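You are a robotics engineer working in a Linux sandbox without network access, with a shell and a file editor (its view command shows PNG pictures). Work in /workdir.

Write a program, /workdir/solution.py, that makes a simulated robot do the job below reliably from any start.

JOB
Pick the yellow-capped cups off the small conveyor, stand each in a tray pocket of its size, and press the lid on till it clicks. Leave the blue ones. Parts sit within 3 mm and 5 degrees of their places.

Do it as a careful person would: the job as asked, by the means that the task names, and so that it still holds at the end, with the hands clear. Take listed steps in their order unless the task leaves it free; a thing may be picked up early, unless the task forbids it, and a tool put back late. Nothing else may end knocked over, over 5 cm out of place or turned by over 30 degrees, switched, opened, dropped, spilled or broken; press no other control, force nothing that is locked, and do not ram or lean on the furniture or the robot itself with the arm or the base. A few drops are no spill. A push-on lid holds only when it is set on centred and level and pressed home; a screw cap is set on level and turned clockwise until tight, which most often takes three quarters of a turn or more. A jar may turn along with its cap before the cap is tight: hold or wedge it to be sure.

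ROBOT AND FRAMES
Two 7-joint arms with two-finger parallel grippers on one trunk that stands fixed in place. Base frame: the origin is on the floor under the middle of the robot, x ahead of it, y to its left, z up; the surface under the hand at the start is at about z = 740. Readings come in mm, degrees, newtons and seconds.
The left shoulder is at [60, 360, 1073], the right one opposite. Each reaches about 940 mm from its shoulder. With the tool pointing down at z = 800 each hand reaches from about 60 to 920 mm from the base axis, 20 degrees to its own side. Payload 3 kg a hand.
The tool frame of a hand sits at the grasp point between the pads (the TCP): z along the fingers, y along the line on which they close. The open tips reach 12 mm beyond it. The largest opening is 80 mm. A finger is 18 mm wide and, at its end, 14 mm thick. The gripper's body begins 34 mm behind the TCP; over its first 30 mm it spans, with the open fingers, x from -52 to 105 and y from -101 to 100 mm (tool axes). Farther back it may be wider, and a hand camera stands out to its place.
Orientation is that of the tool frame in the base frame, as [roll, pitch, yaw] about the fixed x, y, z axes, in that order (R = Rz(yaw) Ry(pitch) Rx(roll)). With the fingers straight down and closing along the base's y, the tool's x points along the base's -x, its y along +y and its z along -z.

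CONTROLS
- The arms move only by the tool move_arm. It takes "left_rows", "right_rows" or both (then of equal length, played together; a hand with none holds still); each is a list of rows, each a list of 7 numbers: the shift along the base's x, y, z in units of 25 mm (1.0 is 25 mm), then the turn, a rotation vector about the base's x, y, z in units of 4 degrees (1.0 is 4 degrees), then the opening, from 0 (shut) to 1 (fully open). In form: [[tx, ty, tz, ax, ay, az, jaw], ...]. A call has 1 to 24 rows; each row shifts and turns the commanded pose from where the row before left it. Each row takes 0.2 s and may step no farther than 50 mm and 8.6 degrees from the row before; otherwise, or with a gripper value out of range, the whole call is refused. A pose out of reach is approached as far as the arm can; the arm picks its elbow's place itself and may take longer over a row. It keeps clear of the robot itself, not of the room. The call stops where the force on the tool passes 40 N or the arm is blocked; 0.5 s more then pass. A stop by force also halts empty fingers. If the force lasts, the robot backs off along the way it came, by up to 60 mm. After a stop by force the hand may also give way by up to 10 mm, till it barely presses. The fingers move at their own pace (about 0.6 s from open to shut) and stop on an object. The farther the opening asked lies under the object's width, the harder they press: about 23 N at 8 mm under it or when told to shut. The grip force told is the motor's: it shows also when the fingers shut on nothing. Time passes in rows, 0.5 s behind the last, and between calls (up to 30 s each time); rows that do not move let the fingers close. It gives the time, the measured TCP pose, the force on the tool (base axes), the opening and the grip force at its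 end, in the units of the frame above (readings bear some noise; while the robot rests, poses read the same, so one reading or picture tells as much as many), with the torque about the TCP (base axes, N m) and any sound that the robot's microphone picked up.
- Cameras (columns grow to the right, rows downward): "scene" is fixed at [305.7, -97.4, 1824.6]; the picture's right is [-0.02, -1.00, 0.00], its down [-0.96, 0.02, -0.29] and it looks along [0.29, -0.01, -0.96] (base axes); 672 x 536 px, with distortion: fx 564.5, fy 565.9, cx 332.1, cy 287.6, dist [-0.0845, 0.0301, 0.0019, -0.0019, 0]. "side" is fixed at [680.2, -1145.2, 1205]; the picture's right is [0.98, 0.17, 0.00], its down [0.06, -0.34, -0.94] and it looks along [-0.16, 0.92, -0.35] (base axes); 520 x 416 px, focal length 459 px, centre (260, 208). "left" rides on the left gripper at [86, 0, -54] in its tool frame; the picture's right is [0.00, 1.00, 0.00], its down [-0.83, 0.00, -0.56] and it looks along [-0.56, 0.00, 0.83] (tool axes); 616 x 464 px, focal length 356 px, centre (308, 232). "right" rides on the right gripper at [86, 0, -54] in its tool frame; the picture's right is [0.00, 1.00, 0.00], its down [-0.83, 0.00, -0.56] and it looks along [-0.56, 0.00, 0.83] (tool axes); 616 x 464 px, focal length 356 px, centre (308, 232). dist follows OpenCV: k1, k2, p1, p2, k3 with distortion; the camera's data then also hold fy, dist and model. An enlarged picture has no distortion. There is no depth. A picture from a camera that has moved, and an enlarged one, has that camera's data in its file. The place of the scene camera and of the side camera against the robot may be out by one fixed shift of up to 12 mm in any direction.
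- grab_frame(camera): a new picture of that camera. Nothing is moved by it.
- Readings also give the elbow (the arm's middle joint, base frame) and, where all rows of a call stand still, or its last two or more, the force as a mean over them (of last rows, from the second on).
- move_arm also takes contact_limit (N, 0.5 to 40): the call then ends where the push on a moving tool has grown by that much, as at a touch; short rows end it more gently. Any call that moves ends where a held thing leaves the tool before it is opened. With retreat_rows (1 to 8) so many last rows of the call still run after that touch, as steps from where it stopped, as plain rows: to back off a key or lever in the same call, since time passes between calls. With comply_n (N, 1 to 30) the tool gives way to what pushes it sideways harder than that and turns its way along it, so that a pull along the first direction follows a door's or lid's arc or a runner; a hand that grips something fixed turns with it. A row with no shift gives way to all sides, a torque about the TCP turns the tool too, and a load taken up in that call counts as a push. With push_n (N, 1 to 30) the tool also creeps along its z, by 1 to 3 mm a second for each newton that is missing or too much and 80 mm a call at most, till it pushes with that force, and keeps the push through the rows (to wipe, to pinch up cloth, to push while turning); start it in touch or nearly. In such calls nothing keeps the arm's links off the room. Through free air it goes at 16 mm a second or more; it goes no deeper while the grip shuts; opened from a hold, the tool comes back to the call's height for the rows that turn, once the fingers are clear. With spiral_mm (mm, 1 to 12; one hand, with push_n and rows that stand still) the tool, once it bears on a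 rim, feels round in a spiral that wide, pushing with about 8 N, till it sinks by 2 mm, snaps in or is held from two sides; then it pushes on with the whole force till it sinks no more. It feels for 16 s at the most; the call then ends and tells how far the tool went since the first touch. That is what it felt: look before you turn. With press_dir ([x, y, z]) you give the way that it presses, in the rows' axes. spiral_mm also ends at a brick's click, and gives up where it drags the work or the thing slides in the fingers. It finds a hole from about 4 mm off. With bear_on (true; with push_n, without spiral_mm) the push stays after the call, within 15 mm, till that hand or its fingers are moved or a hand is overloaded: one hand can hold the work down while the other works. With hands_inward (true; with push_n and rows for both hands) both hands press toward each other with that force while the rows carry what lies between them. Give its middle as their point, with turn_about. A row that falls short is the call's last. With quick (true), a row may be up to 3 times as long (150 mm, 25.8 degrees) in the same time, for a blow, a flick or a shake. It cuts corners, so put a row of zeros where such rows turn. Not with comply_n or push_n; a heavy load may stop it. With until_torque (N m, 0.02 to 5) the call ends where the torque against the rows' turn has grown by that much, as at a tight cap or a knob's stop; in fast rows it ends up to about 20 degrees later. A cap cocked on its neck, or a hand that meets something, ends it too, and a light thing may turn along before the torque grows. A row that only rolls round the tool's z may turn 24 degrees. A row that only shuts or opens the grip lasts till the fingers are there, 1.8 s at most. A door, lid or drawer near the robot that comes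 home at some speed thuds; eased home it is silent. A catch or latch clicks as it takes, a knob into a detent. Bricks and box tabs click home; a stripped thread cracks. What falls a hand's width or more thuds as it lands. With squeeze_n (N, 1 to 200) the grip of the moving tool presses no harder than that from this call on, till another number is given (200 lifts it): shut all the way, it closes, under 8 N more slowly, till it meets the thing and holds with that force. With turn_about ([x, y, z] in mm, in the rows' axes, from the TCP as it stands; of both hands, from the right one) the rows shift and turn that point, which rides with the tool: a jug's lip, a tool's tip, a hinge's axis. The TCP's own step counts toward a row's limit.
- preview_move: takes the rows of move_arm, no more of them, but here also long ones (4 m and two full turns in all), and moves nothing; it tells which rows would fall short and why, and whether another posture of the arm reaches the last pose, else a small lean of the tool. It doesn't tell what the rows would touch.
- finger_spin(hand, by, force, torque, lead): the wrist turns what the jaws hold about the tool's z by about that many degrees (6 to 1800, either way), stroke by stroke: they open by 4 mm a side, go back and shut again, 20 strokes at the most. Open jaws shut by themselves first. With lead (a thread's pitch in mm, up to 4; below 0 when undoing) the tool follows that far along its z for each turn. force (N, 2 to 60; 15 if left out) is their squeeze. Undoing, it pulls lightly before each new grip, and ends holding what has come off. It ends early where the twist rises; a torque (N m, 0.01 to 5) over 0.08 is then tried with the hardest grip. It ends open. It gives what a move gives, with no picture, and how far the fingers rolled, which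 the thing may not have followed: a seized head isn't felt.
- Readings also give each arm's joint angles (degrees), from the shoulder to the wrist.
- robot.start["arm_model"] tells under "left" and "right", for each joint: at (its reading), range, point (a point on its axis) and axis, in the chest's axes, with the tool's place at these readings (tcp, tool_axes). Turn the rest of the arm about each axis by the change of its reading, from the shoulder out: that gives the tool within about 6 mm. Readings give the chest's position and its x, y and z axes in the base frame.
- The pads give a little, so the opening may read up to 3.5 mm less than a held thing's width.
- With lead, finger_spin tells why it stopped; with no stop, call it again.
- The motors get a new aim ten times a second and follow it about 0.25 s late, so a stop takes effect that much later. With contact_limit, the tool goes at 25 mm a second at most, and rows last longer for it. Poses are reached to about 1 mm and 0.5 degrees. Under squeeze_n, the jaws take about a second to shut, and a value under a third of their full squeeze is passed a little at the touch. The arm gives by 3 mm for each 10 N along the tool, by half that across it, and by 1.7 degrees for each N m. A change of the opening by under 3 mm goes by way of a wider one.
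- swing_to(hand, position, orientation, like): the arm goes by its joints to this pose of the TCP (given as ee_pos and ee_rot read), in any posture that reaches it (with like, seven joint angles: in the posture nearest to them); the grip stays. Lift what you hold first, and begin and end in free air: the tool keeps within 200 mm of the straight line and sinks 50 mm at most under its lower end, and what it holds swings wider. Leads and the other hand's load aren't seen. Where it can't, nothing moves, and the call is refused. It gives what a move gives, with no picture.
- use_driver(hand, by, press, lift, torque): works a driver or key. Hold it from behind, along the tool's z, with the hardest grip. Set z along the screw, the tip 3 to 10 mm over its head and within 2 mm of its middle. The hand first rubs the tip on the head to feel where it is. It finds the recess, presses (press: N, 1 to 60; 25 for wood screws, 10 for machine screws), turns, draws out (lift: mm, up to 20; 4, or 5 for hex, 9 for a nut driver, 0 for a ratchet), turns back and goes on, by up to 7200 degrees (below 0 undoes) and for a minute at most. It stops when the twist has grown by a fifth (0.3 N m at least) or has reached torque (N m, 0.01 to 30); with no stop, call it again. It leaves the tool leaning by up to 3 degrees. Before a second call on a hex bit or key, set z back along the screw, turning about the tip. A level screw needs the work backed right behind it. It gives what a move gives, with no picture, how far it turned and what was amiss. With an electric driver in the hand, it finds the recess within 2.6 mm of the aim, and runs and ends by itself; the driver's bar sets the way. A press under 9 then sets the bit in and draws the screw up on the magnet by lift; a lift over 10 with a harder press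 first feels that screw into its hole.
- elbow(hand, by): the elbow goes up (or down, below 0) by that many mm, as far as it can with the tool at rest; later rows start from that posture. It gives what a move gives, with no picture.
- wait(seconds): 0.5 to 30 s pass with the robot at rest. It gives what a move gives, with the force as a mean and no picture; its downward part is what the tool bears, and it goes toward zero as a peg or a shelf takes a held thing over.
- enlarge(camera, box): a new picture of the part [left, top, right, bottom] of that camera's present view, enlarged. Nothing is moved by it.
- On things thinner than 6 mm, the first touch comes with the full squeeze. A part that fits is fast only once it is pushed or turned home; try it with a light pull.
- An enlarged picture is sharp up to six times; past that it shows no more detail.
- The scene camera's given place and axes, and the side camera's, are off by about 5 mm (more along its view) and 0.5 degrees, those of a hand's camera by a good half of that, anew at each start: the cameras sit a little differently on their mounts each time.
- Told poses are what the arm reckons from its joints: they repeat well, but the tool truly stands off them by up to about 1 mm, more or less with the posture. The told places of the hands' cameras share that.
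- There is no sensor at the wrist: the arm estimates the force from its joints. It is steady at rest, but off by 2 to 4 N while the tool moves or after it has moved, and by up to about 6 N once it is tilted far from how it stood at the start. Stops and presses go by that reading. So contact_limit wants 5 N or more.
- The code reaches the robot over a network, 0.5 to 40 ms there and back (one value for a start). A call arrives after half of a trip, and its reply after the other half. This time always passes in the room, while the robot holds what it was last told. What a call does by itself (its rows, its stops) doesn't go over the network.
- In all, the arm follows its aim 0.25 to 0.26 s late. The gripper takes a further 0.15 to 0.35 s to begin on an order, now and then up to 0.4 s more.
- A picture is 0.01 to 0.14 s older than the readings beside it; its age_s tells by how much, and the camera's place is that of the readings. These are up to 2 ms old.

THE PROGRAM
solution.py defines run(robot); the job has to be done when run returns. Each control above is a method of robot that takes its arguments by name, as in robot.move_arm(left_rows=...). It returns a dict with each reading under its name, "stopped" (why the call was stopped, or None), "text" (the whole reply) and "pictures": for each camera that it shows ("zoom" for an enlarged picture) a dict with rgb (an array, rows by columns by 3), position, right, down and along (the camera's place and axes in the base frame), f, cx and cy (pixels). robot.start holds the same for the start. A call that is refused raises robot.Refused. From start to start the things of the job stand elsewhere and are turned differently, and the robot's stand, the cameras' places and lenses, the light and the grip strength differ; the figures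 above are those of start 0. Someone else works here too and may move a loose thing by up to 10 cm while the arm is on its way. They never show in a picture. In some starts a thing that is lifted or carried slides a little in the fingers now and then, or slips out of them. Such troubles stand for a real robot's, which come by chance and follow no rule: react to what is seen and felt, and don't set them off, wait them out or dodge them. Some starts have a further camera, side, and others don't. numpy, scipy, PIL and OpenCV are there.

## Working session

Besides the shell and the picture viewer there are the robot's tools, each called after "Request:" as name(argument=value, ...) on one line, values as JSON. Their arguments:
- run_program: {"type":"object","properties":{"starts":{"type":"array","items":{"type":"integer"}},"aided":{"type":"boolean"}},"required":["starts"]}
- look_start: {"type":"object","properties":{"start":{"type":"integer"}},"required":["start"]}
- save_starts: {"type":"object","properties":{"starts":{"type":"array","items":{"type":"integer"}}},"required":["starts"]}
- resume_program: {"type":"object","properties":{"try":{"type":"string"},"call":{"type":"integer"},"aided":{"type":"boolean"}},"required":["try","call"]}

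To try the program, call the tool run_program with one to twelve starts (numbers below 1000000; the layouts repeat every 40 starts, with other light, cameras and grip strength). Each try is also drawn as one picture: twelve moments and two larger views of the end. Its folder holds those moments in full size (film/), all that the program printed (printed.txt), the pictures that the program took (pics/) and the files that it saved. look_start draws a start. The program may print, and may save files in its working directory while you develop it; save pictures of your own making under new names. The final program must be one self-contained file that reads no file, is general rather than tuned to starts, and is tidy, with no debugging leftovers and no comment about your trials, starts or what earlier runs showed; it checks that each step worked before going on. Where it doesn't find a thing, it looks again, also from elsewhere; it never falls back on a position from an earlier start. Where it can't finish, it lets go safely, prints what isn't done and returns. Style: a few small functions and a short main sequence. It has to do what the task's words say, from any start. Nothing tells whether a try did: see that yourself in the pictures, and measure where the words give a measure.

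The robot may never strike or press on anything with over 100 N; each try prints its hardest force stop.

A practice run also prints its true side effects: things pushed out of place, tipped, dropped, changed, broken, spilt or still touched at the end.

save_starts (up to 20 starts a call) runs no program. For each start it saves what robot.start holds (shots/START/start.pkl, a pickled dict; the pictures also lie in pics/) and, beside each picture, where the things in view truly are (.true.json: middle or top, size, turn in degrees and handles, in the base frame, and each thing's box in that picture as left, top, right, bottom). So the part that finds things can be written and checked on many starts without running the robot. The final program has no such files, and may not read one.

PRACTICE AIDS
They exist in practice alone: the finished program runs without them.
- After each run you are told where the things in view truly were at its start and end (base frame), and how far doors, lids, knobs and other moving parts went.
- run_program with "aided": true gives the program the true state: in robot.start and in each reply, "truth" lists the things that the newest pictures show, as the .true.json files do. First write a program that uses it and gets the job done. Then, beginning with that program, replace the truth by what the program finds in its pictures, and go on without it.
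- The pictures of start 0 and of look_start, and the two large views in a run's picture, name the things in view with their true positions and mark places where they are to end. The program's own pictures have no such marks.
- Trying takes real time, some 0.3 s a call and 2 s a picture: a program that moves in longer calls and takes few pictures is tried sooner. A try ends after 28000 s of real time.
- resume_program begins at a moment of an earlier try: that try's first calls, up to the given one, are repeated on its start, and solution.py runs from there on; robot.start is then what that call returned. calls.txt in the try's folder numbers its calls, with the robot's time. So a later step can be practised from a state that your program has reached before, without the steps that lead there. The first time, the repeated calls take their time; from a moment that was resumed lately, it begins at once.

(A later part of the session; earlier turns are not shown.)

```bash
cd /workdir; ls; ls w; wc -l w/sol.py; sed -n 1,400p w/sol.py
```

```text
pics
runs
shots
solution.py
start0
w
a.txt
b.txt
brief.sh
build.sh
cal0.py
data.py
draw.py
drop.py
edit.py
ev.py
head.py
m1.png
m2.png
mont.py
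p1.py
p2.py
pics.py
probe.py
rect.py
showlog.py
sol.py
sol_v1.py
sol_v2.py
t.py
t2.py
t3.py
t4.py
t5.py
t6.py
t7.py
t8.py
t9.py
wrap.py
1021 w/sol.py
"""Packs the yellow-capped cups from the conveyor into the tray and presses the lid on.

Lengths are in mm and angles in degrees. All places come from the hand cameras;
the constants describe only the shapes of the parts and of the gripper.
"""
from contextlib import suppress
from dataclasses import dataclass, field
from functools import cache
from itertools import product
from typing import NamedTuple

import cv2
import numpy as np
from numpy.linalg import norm
from scipy import ndimage
from scipy.optimize import least_squares
from scipy.spatial.transform import Rotation

AHEAD, LEFT, UP = np.eye(3)
CIRCLE = np.array([(np.cos(a), np.sin(a), 0) for a in np.radians(range(0, 360, 15))])
TABLE = 740.0
POCKET_FLOOR, TRAY_TOP, BELT, RAIL = TABLE + 10, TABLE + 18, TABLE + 62, TABLE + 65
TRAVEL, LID_TRAVEL = TABLE + 160, TABLE + 205

# A cup's size is its skirt's diameter. Its outline is given as (height, radius) in sizes.
SIZES = (44, 36, 28)
CAP = ((0.31, 0.365), (0.34, 0.395), (0.77, 0.395), (0.80, 0.375), (0.84, 0.20))
CUP = ((0.0, 0.50), (0.80, 0.40), (1.0, 0.22), (1.2, 0.14))
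CAP_MIDDLE, LYING_TILT = 0.55, 97

# Parts of the fixtures: x, y, half length in x and y, rounding, height over the table, brightness.
POCKETS = [(x, y, size) for y, size in ((88, 44), (26, 36), (-32, 36), (-88, 28)) for x in (34, -26)]
LABELS = np.array([(-58, y, TRAY_TOP - TABLE) for y in (88.2, 26, -32, -88)])
TRAY = ([(0, 0, 74, 132, 0, 7, -0.8), (0, 0, 68, 126, 0, 18, -0.8)]  # flange, body
        + [(x * i, y * j, a, b, 0, 7, 0.8) for x, y, a, b in ((82, 124, 7, 23), (66, 140, 23, 7))  # brackets
           for i in (-1, 1) for j in (-1, 1)]
        + [(x, y, 0, 0, size / 2, 10, 0) for x, y, size in POCKETS]
        + [(x, y, 3, 6, 0, 18, 0.8) for x, y, _ in LABELS])
CONVEYOR = [(0, 0, 65, 400, 0, 65, 1), (0, 0, 50, 400, 0, 62, 0),  # frame, belt
            (0, 379, 65, 6, 0, 96, 0), (57, 349, 8, 16, 0, 86, 0),  # end stop, sensor
            (82, -363, 18, 29, 0, 62, 0), (132, -363, 33, 25, 0, 62, 0)]  # gearbox, motor
LEAFLET = [(280 + step, 0, 200, 230, 0, 14 + 1.4 * step, 1) for step in range(30, 190, 10)]
LID = [(0, 0, 129, 71, 0, 64, 0), (0, 0, 35, 9, 0, 86, 0)]
HANDLE, HANDLE_ROUNDING, HANDLE_HEIGHT, LID_SEAT = np.array([35, 9, 11.3]), 3.5, 74.7, 6

# How far the hand can lean over a flat surface; a positive lean brings the camera down.
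LEAN_RANGE = (-55, 30)
CAMERA, CAMERA_AXIS = np.array([86, 0, -54]), np.array([-0.56, 0, 0.83])


class Setback(Exception):
    """A step did not work."""


# ---------------------------------------------------------------- geometry

def unit(vectors):
    return vectors / (norm(vectors, axis=-1, keepdims=True) + 1e-12)


def turn(vector):
    return Rotation.from_rotvec(vector, degrees=True).as_matrix()


def turn_vector(axes):
    return Rotation.from_matrix(axes).as_rotvec(degrees=True)


def bearing(vector):
    return np.degrees(np.arctan2(vector[1], vector[0]))


def wrap(angle):
    return (angle + 180) % 360 - 180


def grid(*ticks):
    return np.stack(np.meshgrid(*ticks, indexing="ij"), axis=-1).squeeze()


def hand_axes(yaw, lean=0):
    return turn(UP * yaw) @ turn(LEFT * (180 - lean))


def cone(axis, spread, count):
    """Evenly spread directions within an angle of the axis."""
    k = np.arange(count)
    z = 1 - (1 - np.cos(np.radians(spread))) * k / count
    ring = np.sqrt(1 - z * z) * np.exp(2.39996j * k)
    return Rotation.align_vectors([axis], [UP])[0].apply(np.c_[ring.real, ring.imag, z])


class Pose(NamedTuple):
    position: np.ndarray
    axes: np.ndarray = np.eye(3)

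    def place(self, local):
        return self.position + np.asarray(local) @ self.axes.T

    def local(self, points):
        return (points - self.position) @ self.axes

    def shifted(self, shift):
        return Pose(self.position + shift, self.axes)

    def raised_to(self, height):
        return self.shifted(UP * max(height - self.position[2], 0))

    @property
    def yaw(self):
        return bearing(self.axes[:, 0])


class Block(NamedTuple):
    """A solid that reaches down from a rounded rectangle."""
    top: Pose
    half: tuple
    rounding: float

    def offsets(self, points):
        """How far the points are beside it, and how far above its top."""
        local = self.top.local(points)
        return norm(np.maximum(abs(local[..., :2]) - self.half, 0), axis=-1) - self.rounding, local[..., 2]

    def gap(self, points):
        return np.maximum(*self.offsets(points))


def blocks(pose, parts):
    return [Block(Pose(pose.place([x, y, height]), pose.axes), half, rounding)
            for x, y, *half, rounding, height, _ in parts]


def rest_height(tilt):
    """Height of the cap's middle over the lowest point of a tilted cup of size 1."""
    return max((CAP_MIDDLE - h) * np.cos(np.radians(tilt)) + r * np.sin(np.radians(tilt)) for h, r in CUP)


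@dataclass(eq=False)
class Cup:
    colour: str
    size: int
    middle: np.ndarray
    axis: np.ndarray
    seen_in: "View"
    tried: list = field(default_factory=list)  # the closing direction of each attempt to grip it

    @property
    def tilt(self):
        return np.degrees(np.arccos(self.axis[2]))

    @property
    def axes(self):
        return turn(UP * bearing(self.axis)) @ turn(LEFT * self.tilt)

    def at(self, height):
        return self.middle + (height - CAP_MIDDLE) * self.size * self.axis

    def span(self, hand):
        """From where to where the cup lies between the fingers of a hand, along the line on which they close."""
        heights, ring = np.linspace(0, 1.2, 13)[:, None, None], CIRCLE @ self.axes.T
        x, y, z = hand.local(self.at(heights) + self.size * np.interp(heights, *zip(*CUP)) * ring).T
        return np.percentile(y[(abs(x) < 11) & (z < 13)], (0, 100))


class Hold(NamedTuple):
    """How a cup sits in the hand: the cap's middle in the tool frame, and the hand's lean against it."""
    size: int
    middle: np.ndarray
    lean: float


class Grasp(NamedTuple):
    pose: Pose
    opening: float
    widths: tuple  # between these the fingers have to stop
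    load: object  # the Hold of a cup, or the Pose at which the hand can put the lid back


# ---------------------------------------------------------------- seeing

def colour_mask(rgb, colour):
    """The yellow or blue patches of a picture, at twice its size, cut out at half of their contrast."""
    r, g, b = cv2.split(cv2.GaussianBlur(cv2.resize(rgb, None, fx=2, fy=2), (0, 0), 1.2))
    tint = np.minimum(r, g) - b - abs(r - g) / 2 if colour == "yellow" else b - r - np.maximum(g - b, 0)
    core = cv2.morphologyEx(np.uint8(tint > 0.42 * np.maximum(g, b) + 15), cv2.MORPH_OPEN, np.ones((3, 3)))
    near, wide = np.ones((11, 11)), np.ones((81, 81))
    return cv2.dilate(core, near) & (tint > cv2.dilate(tint, near) / 2) & (tint > cv2.dilate(tint, wide) / 4)


class View:
    """A hand camera's picture, with the camera's place corrected by its mounting error."""

    def __init__(self, picture, opening, mount):
        self.rgb = picture["rgb"].astype(np.float32)
        self.white = np.log(cv2.GaussianBlur(self.rgb, (0, 0), 0.8).min(axis=2) + 15)
        self.f, self.centre = picture["f"], np.array([picture["cx"], picture["cy"]]) - 0.5
        self.told = Pose(picture["position"], np.column_stack([picture[k] for k in ("right", "down", "along")]))
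        self.opening, self.masks = opening, {colour: colour_mask(self.rgb, colour) for colour in ("yellow", "blue")}
        self.remount(mount)

    def remount(self, mount):
        self.eye, self.axes = self.told.place(mount[:3]), self.told.axes @ turn(mount[3:])
        return self

    def pixels(self, points):
        local = (points - self.eye) @ self.axes
        return self.centre + self.f * local[..., :2] / np.maximum(local[..., 2:], 1)

    def rays(self, pixels):
        return unit((pixels - self.centre) / self.f @ self.axes[:, :2].T + self.axes[:, 2])

    def sample(self, image, points):
        return ndimage.map_coordinates(image, np.moveaxis(self.pixels(points), -1, 0)[::-1], order=1, mode="nearest")

    def shows(self, pixels):
        """Which pixels lie in the picture and clear of the fingers."""
        x, y = np.moveaxis((pixels - self.centre) / self.f, -1, 0)
        inside = np.all((pixels > 2) & (pixels < np.array(self.rgb.shape[1::-1]) - 3), axis=-1)
        return inside & ~((y > 0.24) & (abs(x) > self.opening / 210 - 0.06))

    def outlines(self, colour):
        found, _ = cv2.findContours(self.masks[colour], cv2.RETR_EXTERNAL, cv2.CHAIN_APPROX_NONE)
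        return [contour[:, 0] / 2 - 0.25 for contour in found if cv2.contourArea(contour) > 300]

    def tangent_planes(self, outline):
        """Outward normals of up to 60 planes through the eye that touch an outline where it is not hidden."""
        rays = self.rays(outline)
        middle = unit(rays.mean(axis=0))
        ways = turn(np.outer(range(0, 360, 6), middle)) @ unit(np.cross(self.axes[:, 1], middle))
        spread = rays @ ways.T / (rays @ middle)[:, None] + 0.4 / self.f
        return unit(ways - np.outer(spread.max(axis=0), middle))[self.shows(outline[spread.argmax(axis=0)])]

    def lacks(self, point, radius, outlines):
        """Whether a place is in view with none of the outlines near it."""
        pixel, reach = self.pixels(point), radius * self.f / max((point - self.eye) @ self.axes[:, 2], 1)
        return self.shows(pixel) and all(norm(outline - pixel, axis=1).min() > reach for outline in outlines)


def find_fixture(views, parts, name, yaws=range(0, 360, 3)):
    """Matches a fixture's pattern of light and dark against the views, merged into a plan of the table."""
    step, middle = 3, np.array([600, 0, TABLE + parts[0][5]])
    ticks = np.arange(-900, 901, step)
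    points = middle + grid(ticks, ticks, 0)
    weights = [view.shows(view.pixels(points)) * unit(view.eye - points)[..., 2] ** 6 + 1e-9 for view in views]
    shades = [np.where(w > 1e-9, v.sample(v.white, points), np.median(v.white)) for v, w in zip(views, weights)]
    plan = np.average(shades, axis=0, weights=weights).astype(np.float32)
    patch = grid(*[step * np.arange(-(half // step) - 8, half // step + 9) for half in parts[0][2:4]], 0)
    pattern = np.zeros(patch.shape[:2], np.float32)
    for block, part in zip(blocks(Pose(0 * UP), parts), parts):
        pattern[block.gap(patch) <= 0] = part[-1]

    def match(yaw):
        spin = cv2.getRotationMatrix2D((len(ticks) // 2,) * 2, -yaw, 1)
        likeness, overlap = (cv2.matchTemplate(cv2.warpAffine(plan, spin, plan.shape), pattern, method)
                             for method in (cv2.TM_CCOEFF_NORMED, cv2.TM_CCOEFF))
        likeness *= overlap > 0.1 * pattern.size * pattern.var()  # blank areas match nothing
        row, column = np.unravel_index(np.argmax(overlap * (likeness > 0.7 * likeness.max())), overlap.shape)
        return likeness[row, column], yaw, np.array([ticks[row], ticks[column], -parts[0][5]]) - patch[0, 0]

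    _, yaw, _ = max(map(match, yaws))
    score, yaw, place = max(map(match, yaw + np.linspace(-2, 2, 17)))
    if score < 0.3:
        raise Setback(f"the {name} is missing")
    return Pose(middle + turn(UP * yaw) @ place, turn(UP * yaw))


def find_labels(view, tray):
    """Pixels of the four size labels of a tray that lies near the given pose, if the view shows them."""
    def window(length, width):
        return grid(np.arange(-length, length + 0.1, 0.5), np.arange(-width, width + 0.1, 0.5), 0) @ tray.axes.T

    shifts, labels = window(20, 20), tray.place(LABELS)[:, None, None]
    shade = view.sample(view.white, labels + shifts)
    spots = ndimage.gaussian_filter(shade, (0, 4, 7)) - ndimage.gaussian_filter(shade, (0, 10, 18))
    spots = np.sort(spots, axis=0)[1]  # one label may be hidden
    points = labels + shifts.reshape(-1, 3)[spots.argmax()] + window(6, 11)
    if spots.max() < 0.15 or not view.shows(view.pixels(points)).all():
        return None
    shade = view.sample(view.rgb.mean(axis=2), points)
    shade -= np.percentile(shade, 30, axis=(1, 2), keepdims=True)
    ink = np.maximum(shade / shade.max(axis=(1, 2), keepdims=True) - 0.2, 0)[..., None]
    return view.pixels((points * ink).sum(axis=(1, 2)) / ink.sum(axis=(1, 2)))


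def fit_tray(views, tray, mount, slack):
    """The tray's pose and the camera's mounting error, which may change by about slack mm, from the labels."""
    seen = {view: pixels for view in views if (pixels := find_labels(view, tray)) is not None}
    if len(seen) < 0.7 * len(views):
        raise Setback("the tray's labels are missing from the view")

    def unpack(x):
        return Pose(tray.position + [x[0], x[1], 0], turn(UP * x[2]) @ tray.axes), mount + slack * x[3:]

    def misses(x):
        pose, trial = unpack(x)
        errors = [view.remount(trial).pixels(pose.place(LABELS)) - pixels for view, pixels in seen.items()]
        return np.r_[np.ravel(errors), 0.4 * x[3:6], 4 * x[6:]]

    rough = least_squares(misses, np.zeros(9), loss="soft_l1").x
    return unpack(least_squares(misses, rough, loss="cauchy").x)


def cap_cover(rays, feet, axes):
    """For each cup of size 1 and each ray from the origin: how much of the cap the ray sees, from 0 to 1."""
    slope, toward, base = axes @ rays.T, feet @ rays.T, (feet * axes).sum(axis=1, keepdims=True)
    nearest = slope * (toward - slope * base) / (1.000001 - slope ** 2) - base

    def cover(low, high, radius):
        height = nearest.clip(low, high)
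        far = (height + base) / slope
        off_axis = np.sqrt(abs(far * (far - 2 * toward) + (feet ** 2).sum(axis=1, keepdims=True) - height ** 2))
        return np.clip(0.5 + (radius - off_axis) / 0.04, 0, 1)

    hidden = np.where(slope < 0, np.maximum(cover(0.84, 0.98, 0.225), cover(0.98, 1.2, 0.14)), cover(0, 0.04, 0.5))
    return cover(0.33, 0.79, 0.4) * (1 - hidden)


def fit_cup(view, outline, colour):
    """Axis, and cap's middle seen from the eye, of the cup of size 1 whose cap has this outline; and its misfit."""
    def contrast(light, dark):
        return view.sample(view.white, view.eye + 36 * light) - view.sample(view.white, view.eye + 36 * dark)

    planes, ticks = view.tangent_planes(outline), np.linspace(-0.1, 1.1, 24)
    rays = view.rays(outline.min(axis=0) + np.ptp(outline, axis=0) * grid(ticks, ticks).reshape(-1, 2))
    painted = view.sample(cv2.resize(np.float32(view.masks[colour]), None, fx=0.5, fy=0.5), view.eye + 36 * rays)
    axis, weight = UP, np.ones(len(planes))
    for spread, count, gap in ((115, 600, 0.05), (12, 120, 0.025), (3, 50, 0.015), (1, 20, 0.015)):
        axes = cone(axis, spread, count)
        along = axes @ planes.T
        reach = np.max([h * along + r * np.sqrt(1 - along ** 2) for h, r in CAP], axis=0)
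        feet = -(reach * weight) @ np.linalg.pinv(planes * weight[:, None]).T
        miss = feet @ planes.T + reach
        misfit = abs(cap_cover(rays, feet, axes) - painted).sum(axis=1) / painted.sum()
        radial = unit(planes - along[..., None] * axes[:, None])
        rim, tip = feet[:, None] + 0.5 * radial, (feet + 1.2 * axes)[:, None]
        skirt = contrast(rim - gap * planes, rim + gap * planes) * ((rim * planes).sum(axis=2) > gap)
        bore = contrast(tip + (0.065 + gap) * radial, tip + (0.065 - gap) * radial).clip(-1, 1)
        bore *= (unit(tip) * axes[:, None]).sum(axis=2) < -0.3
        best = np.argmax((skirt / (abs(skirt) + 0.2) + 0.3 * bore).mean(axis=1) - 4 * misfit)
        axis, weight = axes[best], 1 / np.hypot(1, miss[best] / 0.008)
    return axis, feet[best] + CAP_MIDDLE * axis, misfit[best]


def fit_handle(planes, choices):
    """Among the choices, the axes of the lid's handle that touches the planes; its middle from the eye; its misfit."""
    reach = abs(planes @ choices) @ (HANDLE - HANDLE_ROUNDING) + HANDLE_ROUNDING
    middles = -reach @ np.linalg.pinv(planes).T
    misfit = (middles @ planes.T + reach).std(axis=1)
    return choices[misfit.argmin()], middles[misfit.argmin()], misfit.min()


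def measure_hold(view, hand, hold):
    """How the cup sits in the fingers now, from the rims of its skirt and cap."""
    r, g, b = cv2.split(cv2.GaussianBlur(view.rgb, (0, 0), 0.8) / 100)
    yellow = np.maximum(np.minimum(r, g) - b, 0)
    rims = ((b, 0.0, 0.505, 5, 115), (yellow, 0.32, 0.39, 4, 60), (yellow, 0.78, 0.39, 100, 135))
    best = np.r_[hold.middle, hold.lean]
    for span, count, gap in ((10, 21, 1.2), (2, 11, 0.6), (0.7, 7, 0.4)):
        ticks = np.linspace(-span, span, count)
        trials = best + grid(ticks, gap * np.arange(-2, 3), ticks, 3 * ticks).reshape(-1, 4)
        score = 0
        for image, height, radius, first, last in rims:
            ring = turn(np.outer(np.outer([1, -1], np.linspace(first, last, 8)), UP)) @ -AHEAD
            rim = hold.size * (radius * ring + (height - CAP_MIDDLE) * UP)
            inner, outer = (view.sample(image, hand.place(trials[:, None, :3] + (rim + side * gap * ring)
                                                          @ turn(np.outer(180 - trials[:, 3], LEFT))))
                            for side in (-1, 1))
            score += np.log(np.maximum(inner - outer, 0).mean(axis=1) + 0.1)
        best = trials[score.argmax()]
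    return Hold(hold.size, best[:3] * [1, 0, 1], best[3])


class Station:
    """What has been seen of the tray, the conveyor, the lid and the cups."""

    def __init__(self):
        self.tray = self.conveyor = self.lid = self.lid_rest = None
        self.cups, self.closed = [], False

    def pockets(self):
        return [(self.tray.place([x, y, POCKET_FLOOR - TABLE]), size) for x, y, size in POCKETS]

    def is_packed(self, cup):
        return cup.colour == "yellow" and cup.tilt < 6.5 and any(
            size == cup.size and norm((cup.middle - place)[:2]) < 4 for place, size in self.pockets())

    def missing(self):
        return len(POCKETS) - sum(map(self.is_packed, self.cups))

    def loose_cups(self):
        return [cup for cup in self.cups if cup.colour == "yellow" and not self.is_packed(cup)]

    def all_found(self):
        return self.lid is not None and len(self.loose_cups()) >= self.missing()

    def lid_covers_tray(self):
        return self.lid is not None and any(blocks(self.lid, LID)[0].gap(place) < 35 for place, _ in self.pockets())

    def clutter(self, without=None):
```

```bash
cd /workdir; sed -n 400,730p w/sol.py
```

```text
    def clutter(self, without=None):
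        """Blocks round the lid and the cups."""
        found = blocks(self.lid, LID) if self.lid else []
        for cup, (height, radius) in product(self.cups, CUP):
            if cup is not without:
                top = cup.at(height) + UP * (radius * cup.size * norm(cup.axis[:2]) + 2)
                found.append(Block(Pose(top), (0, 0), radius * cup.size))
        return found

    def obstacles(self, without=None):
        """Blocks round everything; the table comes first."""
        fixtures = blocks(self.tray, TRAY[:10]) + blocks(self.conveyor, CONVEYOR + LEAFLET)
        return [Block(self.tray, (0, 0), 1000)] + fixtures + self.clutter(without)

    def supports(self, tilt):
        """The surfaces that a cup can rest on, as (block, lowest level, highest level)."""
        frame, _, _, _, gearbox, _ = blocks(self.conveyor, CONVEYOR)
        found = [(frame, BELT, RAIL), (gearbox, BELT, RAIL)]
        if self.lid and not self.lid_covers_tray():
            lid = blocks(self.lid, LID)[0]
            found.append((lid, lid.top.position[2], lid.top.position[2]))
        found += [(Block(Pose(place), (0, 0), size / 2 - 10), POCKET_FLOOR, POCKET_FLOOR) for place, size in self.pockets()]
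        found.append((blocks(self.tray, TRAY)[1], POCKET_FLOOR if tilt > 6 else TRAY_TOP, TRAY_TOP))
        return found + [(Block(self.tray, (89, 147), 0), TABLE, TABLE + 7), (Block(self.tray, (0, 0), 1000), TABLE, TABLE)]

    def on_leaflet(self, point):
        x, y, _ = self.conveyor.local(point)
        return x > 70 and abs(y) < x + 200

    def read_cup(self, view, outline, colour):
        """The cup with this outline, if one of the three sizes fits a surface along the line of sight."""
        if view.shows(outline).mean() < 0.9:
            return None
        axis, sight, misfit = fit_cup(view, outline, colour)
        tilt = np.degrees(np.arccos(axis[2]))
        for block, low, high in self.supports(tilt) if misfit < 0.3 else ():
            least, most = (view.eye[2] - np.array([high, low])) / (rest_height(tilt) - sight[2])
            size = min(SIZES, key=lambda size: abs(np.clip(size, least, most) / size - 1))
            scale = np.clip(size, least, most)
            middle = view.eye + scale * sight
            if abs(scale / size - 1) < 0.09 and block.gap(middle * [1, 1, 0]) <= 0 and not self.on_leaflet(middle):
                return Cup(colour, size, middle, axis if tilt > 4 else UP, view)
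        return None

    def read_lid(self, view, outline):
        """The lid's pose, if this outline is that of its handle: flat on the table if that fits, else as it leans."""
        if not view.shows(outline).all():
            return None
        planes = view.tangent_planes(outline)
        axes, sight, misfit = fit_handle(planes, turn(np.outer(np.arange(0, 180, 0.25), UP)))
        to_table, tolerance = (TABLE + HANDLE_HEIGHT - view.eye[2]) / sight[2], norm(sight) / 330
        if misfit < tolerance and abs(to_table - 1) < 0.01 + norm(sight) / 10000:
            sight *= to_table
        elif norm(sight) < 350:
            leans = turn(grid(range(-30, 31, 2), range(-30, 31, 2), range(-20, 21)).reshape(-1, 3))
            axes, sight, misfit = fit_handle(planes, axes @ leans)
        lid = Pose(view.eye + sight - HANDLE_HEIGHT * axes[:, 2], axes)
        lowest = lid.place(grid((-129, 129), (-71, 71), 0))[..., 2].min()
        plausible = misfit < tolerance and -15 < lowest - TABLE < 65 and not self.on_leaflet(view.eye + sight)
        return lid if plausible else None

    def update(self, view, of_tray=False):
        """Takes in the cups and the lid that a view shows, and forgets those that it shows to be gone.

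        Only a view of the whole tray can tell that a packed cup has left its place.
        """
        outlines = {colour: view.outlines(colour) for colour in view.masks}
        if self.lid and view.lacks(self.lid.place(HANDLE_HEIGHT * UP), 25, outlines["blue"]):
            self.lid = None
        for outline in outlines["blue"]:
            self.lid = self.read_lid(view, outline) or self.lid
        cups = [cup for colour in outlines for outline in outlines[colour]
                if (cup := self.read_cup(view, outline, colour))]
        for old in self.cups:
            new = next((cup for cup in cups if norm(cup.middle - old.middle) < 20), None)
            if self.is_packed(old) and (not of_tray or new and norm(new.middle - old.middle) < 6):
                cups = [cup for cup in cups if cup is not new] + [old]
            elif new:
                new.tried = old.tried
            elif not view.lacks(old.middle, 0.55 * old.size, outlines[old.colour]):
                cups.append(old)
        self.cups = cups


# ---------------------------------------------------------------- moving

class Arm:
    def __init__(self, robot, name, side):
        self.robot, self.name, self.side, self.reply = robot, name, side, robot.start
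        self.shoulder = np.array([60, 360 * side, 1073])
        self.jaw, self.mount, self.load, self.clicked = 80, np.zeros(6), None, False

    @property
    def pose(self):
        axes = Rotation.from_euler("xyz", self.reply[f"{self.name}_ee_rot"], degrees=True).as_matrix()
        return Pose(np.array(self.reply[f"{self.name}_ee_pos"]), axes)

    @property
    def opening(self):
        return self.reply[f"{self.name}_opening"]

    def twist(self, pose):
        """The yaw at the middle of the wrist's range for this pose, and the hand's turn away from it."""
        middle = bearing(pose.position - self.shoulder) - 45 * self.side
        _, _, z, w = Rotation.from_matrix(pose.axes @ hand_axes(0)).as_quat()
        return middle, wrap(2 * bearing([w, z]) - middle)

    def stretch(self, pose):
        """The distance from the shoulder to the wrist."""
        x, y, z = pose.local(self.shoulder)
        return np.hypot(np.hypot(x, y) - 88, z + 207)

    def strain(self, pose):
        """A cost that grows toward the limits of the arm and is infinite beyond them."""
        least, most = sorted(map(self.stretch, (pose, pose.raised_to(TRAVEL))))
        if least < 220 or most > 705 or pose.axes[2, 2] > -0.55 or (twist := abs(self.twist(pose)[1])) > 135:
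            return np.inf
        return 0.5 * max(most - 680, 250 - least, 0) + 0.2 * max(twist - 100, 0)

    def rows(self, start, goal, most=np.inf):
        """Rows for a straight move that turns the wrist the way its range allows."""
        shift, yaw = goal.position - start.position, sum(self.twist(goal)) - sum(self.twist(start))
        rest = turn_vector((turn(UP * yaw) @ start.axes).T @ goal.axes)
        count = min(int(max(norm(shift) / 40, (abs(yaw) + norm(rest)) / 8)) + 1, most)
        way = [turn(UP * yaw * k) @ start.axes @ turn(rest * k) for k in np.linspace(0, 1, count + 1)]
        return [np.r_[shift / count / 25, turn_vector(b @ a.T) / 4, self.jaw / 80].tolist()
                for a, b in zip(way, way[1:])]

    def reaches(self, pose):
        rows = self.rows(self.pose, pose.raised_to(TRAVEL), 18) + self.rows(pose.raised_to(TRAVEL), pose, 6)
        return "would fall short" not in self.robot.preview_move(**{f"{self.name}_rows": rows})["text"]

    def send(self, rows, **options):
        """Plays the rows; returns why they were stopped, if they were."""
        for first in range(0, len(rows), 24):
            self.reply = self.robot.move_arm(**{f"{self.name}_rows": rows[first:first + 24]}, **options)
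            self.clicked |= any(sound in str(self.reply.get("heard")) for sound in ("snap", "click"))
            if self.load and (self.opening < 3 or "left the tool" in str(self.reply["stopped"])):
                self.load, self.jaw = None, self.opening + 15
                raise Setback("what the hand held has slipped out")
            if self.reply["stopped"]:
                break
        return self.reply["stopped"]

    def move(self, *way, **options):
        return self.send([row for leg in zip((self.pose, *way), way) for row in self.rows(*leg)], **options)

    def feel(self, *way):
        """Moves slowly and stops at a touch."""
        return self.move(*way, contact_limit=8)

    def stay(self, rows, **options):
        return self.send([[0] * 6 + [self.jaw / 80]] * rows, **options)

    def set_jaw(self, opening):
        self.jaw = min(opening, 80)
        return self.stay(1)

    def rise(self, height=TRAVEL):
        if self.pose.position[2] < height - 3:
            self.move(self.pose.raised_to(height))

    def let_go(self):
        self.load = None
        self.set_jaw(self.opening + 11)
        self.rise()

    def travel(self, goal, height=TRAVEL, via=()):
        """Goes to a pose by way of a height that clears everything on the table."""
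        way = [pose.raised_to(height) for pose in (self.pose, *via, goal) if pose.position[2] < height - 3]
        if self.move(*way, goal) or norm(self.pose.position - goal.position) > 3 and self.move(goal):
            raise Setback(f"the {self.name} arm was stopped on its way")
        if norm(self.pose.position - goal.position) > 15:
            self.unfold()
            raise Setback(f"the {self.name} arm fell short")

    def unfold(self):
        """Takes the arm away from the limits of its joints."""
        self.rise(TRAVEL + 50)
        self.reply = self.robot.swing_to(hand=self.name, position=(self.shoulder + 420 * AHEAD).tolist(),
                                         orientation=[180, 0, 180], like=[0, -20, 0, 140, 0, 60, 0])

    def park(self):
        self.travel(Pose(self.shoulder + [270, 260 * self.side, -40], hand_axes(0)))

    def look(self):
        return View(self.robot.grab_frame(camera=self.name)["pictures"][self.name], self.opening, self.mount)

    def look_at(self, point, distance, yaw):
        """A view of a point, from as near to the given distance and yaw as the arm can get."""
        middle, twist = self.twist(Pose(point, hand_axes(yaw)))
        axes = hand_axes(middle + np.clip(twist, -125, 125))
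        offset = point - axes @ (CAMERA + distance * CAMERA_AXIS) - self.shoulder
        offset[:2] = unit(offset[:2]) * np.clip(norm(offset[:2]), 320, 760)
        self.rise()
        self.jaw = 80
        self.travel(Pose(self.shoulder + offset, axes).raised_to(TRAVEL))
        return self.look()


class Cell(Station):
    """The station and the two arms, of which one works while the other is parked."""

    def __init__(self, robot):
        super().__init__()
        self.arms = [Arm(robot, "left", 1), Arm(robot, "right", -1)]
        self.arm, self.setbacks = self.arms[0], []

    def use(self, arm):
        if arm is not self.arm:
            self.arm.park()
            self.arm = arm
        return arm

    def change_to(self, arm):
        """Goes on with this arm. The two reckon their places a little differently, so it measures the tray anew."""
        if arm is not self.arm:
            self.use(arm)
            self.inspect_tray()

    def carry(self, goal, height=TRAVEL):
        """Leaves the conveyor by the shortest way first, so that nothing can fall on the cups along it."""
        inside = max(self.conveyor.local(self.arm.pose.position)[0] + 80, 0)
        self.arm.travel(goal, height, via=[self.arm.pose.shifted(-inside * self.conveyor.axes[:, 0])])

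    def look_at(self, point, distance=300, yaw=0):
        self.use(min(self.arms, key=lambda arm: max(norm((point - arm.shoulder)[:2]), 800) + (arm is not self.arm)))
        view = self.arm.look_at(point, distance, yaw)
        self.update(view)
        return view

    def inspect_tray(self):
        """Measures the tray and what stands in it with the working hand, from another side if need be."""
        for side in (0, 35, -35):
            view = self.arm.look_at(self.tray.place([10, 0, 18]), 250 + 2 * abs(side), self.tray.yaw + side)
            try:
                guess = find_fixture([view], TRAY, "tray") if side else self.tray
                self.tray, _ = fit_tray([view], guess, self.arm.mount, slack=0)
                return self.update(view, of_tray=True)
            except Setback:
                self.update(view)
        raise Setback("the tray could not be measured")

    def search(self, near):
        """Looks over the conveyor and the table, from a place outward and from three sides, until nothing is missing."""
        places = self.conveyor.place(grid((10, -170, -340), range(-500, 501, 200), 30).reshape(-1, 3))
        places = [np.r_[near[:2], TABLE + 30]] + sorted(places, key=lambda place: norm(place - near))
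        for group in (places[:5], places[5:]):
            for side, place in product((0, 70, -70), group):
                if self.all_found() or self.lid_covers_tray():
                    return
                self.look_at(place, 300, self.conveyor.yaw + side)


# ---------------------------------------------------------------- planning

@cache
def gripper_points(opening):
    """Points on the fingers, the body, the camera and the wrist, in the tool frame."""
    y, across = opening / 2, range(0, 103, 17)
    parts = [((-9, 0, 9), (y, y + 7, y + 14.5), (12, -9)), ((-9, 0, 9), (y + 20,), (-17,)),
             ((-9, 0, 9), (y + 26,), (-26,)), ((-19, -6, 6, 19), across, (-35,)), ((-27, 27), across, (-55, -100)),
             ((-52, -40), (0, 15), (-48, -85)), ((76, 93, 111), (0, 15), (-53, -87)),
             ((-45, 45), (0, 30), (-100, -135)), ((-122, 0, 122), (0, 60), (-170, -245))]
    points = np.array([point for part in parts for point in product(*part)])
    return np.vstack([points, points * [1, -1, 1]])


def rank(arm, poses, opening_at, obstacles, leeway=3):
    """The poses that are within reach and touch nothing, as (cost, pose), the roomiest and easiest first.

    A pose is raised by up to the leeway where the hand would graze something.
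    """
    poses = [pose for pose in poses if arm.strain(pose) < np.inf]
    if not poses:
        return []
    points = np.array([pose.place(gripper_points(round(opening_at(pose)))) for pose in poses])
    near = [block for block in obstacles if block.gap(points[:, 0]).min() < 220]
    beside, above = np.stack([block.offsets(points) for block in near], axis=1)
    lifts = np.where(beside < 1.5, 1.5 - above, 0).max(axis=(0, 2), initial=0)
    gaps = np.maximum(beside, above + lifts[:, None]).min(axis=2)
    costs = 0.3 * (np.maximum(10 - gaps, 0) ** 2).sum(axis=0) + 4 * lifts
    costs += [arm.strain(pose) + norm(turn_vector(pose.axes.T @ arm.pose.axes)) / 30 for pose in poses]
    return [(costs[k], poses[k].shifted(lifts[k] * UP)) for k in np.argsort(costs) if lifts[k] <= leeway]


def jaw_for(size):
    return 0.8 * size + 11


def untried_first(cup, ranked):
    """Ranks grasps anew, so that one unlike those that have failed, and near the cup's middle, comes first."""
    def cost(pose):
        return 100 * sum(abs(pose.axes[:, 1] @ way) > 0.93 for way in cup.tried) + 3 * abs(pose.local(cup.middle)[0])

    return sorted(((base + cost(pose), pose) for base, pose in ranked), key=lambda choice: choice[0])


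def cap_grasps(arm, cup, lean, obstacles):
    """Ranked poses that close squarely across the cap, with the hand leaning against the cup's axis."""
    lying = cup.tilt > 45
    height = max(0.62 * cup.size, 20 if lying else 23 + min(abs(lean) / 8, 2))
    poses = [Pose(cup.at(height / cup.size), cup.axes @ hand_axes(yaw, lean)) for yaw in range(0, 360, 10)]
    leeway = 7 if lying else 0.8 * cup.size + 6 - height
    return untried_first(cup, rank(arm, poses, lambda _: jaw_for(cup.size), obstacles, leeway))


def rough_grasps(arm, cup, obstacles):
    """Ranked poses that close on any part of the cup, from any side."""
    poses = [Pose(cup.at(height), hand_axes(yaw, lean))
             for height, yaw, lean in product((0.2, 0.55, 0.95, 1.3), range(0, 360, 10), (-25, 0, 20))]
    poses = [pose.shifted(cup.span(pose).mean() * pose.axes[:, 1]) for pose in poses]
    return untried_first(cup, rank(arm, poses, lambda pose: np.ptp(cup.span(pose)) + 6, obstacles, leeway=11))


def releases(arm, hold, places, lean, obstacles):
    """Ranked poses with the given lean that bring the held cup down on one of the places."""
    height = hold.size * rest_height(abs(hold.lean - lean))
    turns = [hand_axes(yaw, lean) for yaw in range(0, 360, 15)]
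    poses = [Pose(place + height * UP - axes @ hold.middle, axes) for place in places for axes in turns]
    return rank(arm, poses, lambda _: jaw_for(hold.size), obstacles)


def into_pocket(cell, arm, hold, without=None):
    """Ranked poses that stand the held cup in a free pocket of its size."""
    free = [place for place, size in cell.pockets()
            if size == hold.size and all(block.gap(place) > size / 2 for block in cell.clutter(without))]
    return releases(arm, hold, free, hold.lean, cell.obstacles(without))


def onto_table(cell, arm, hold, without=None):
```

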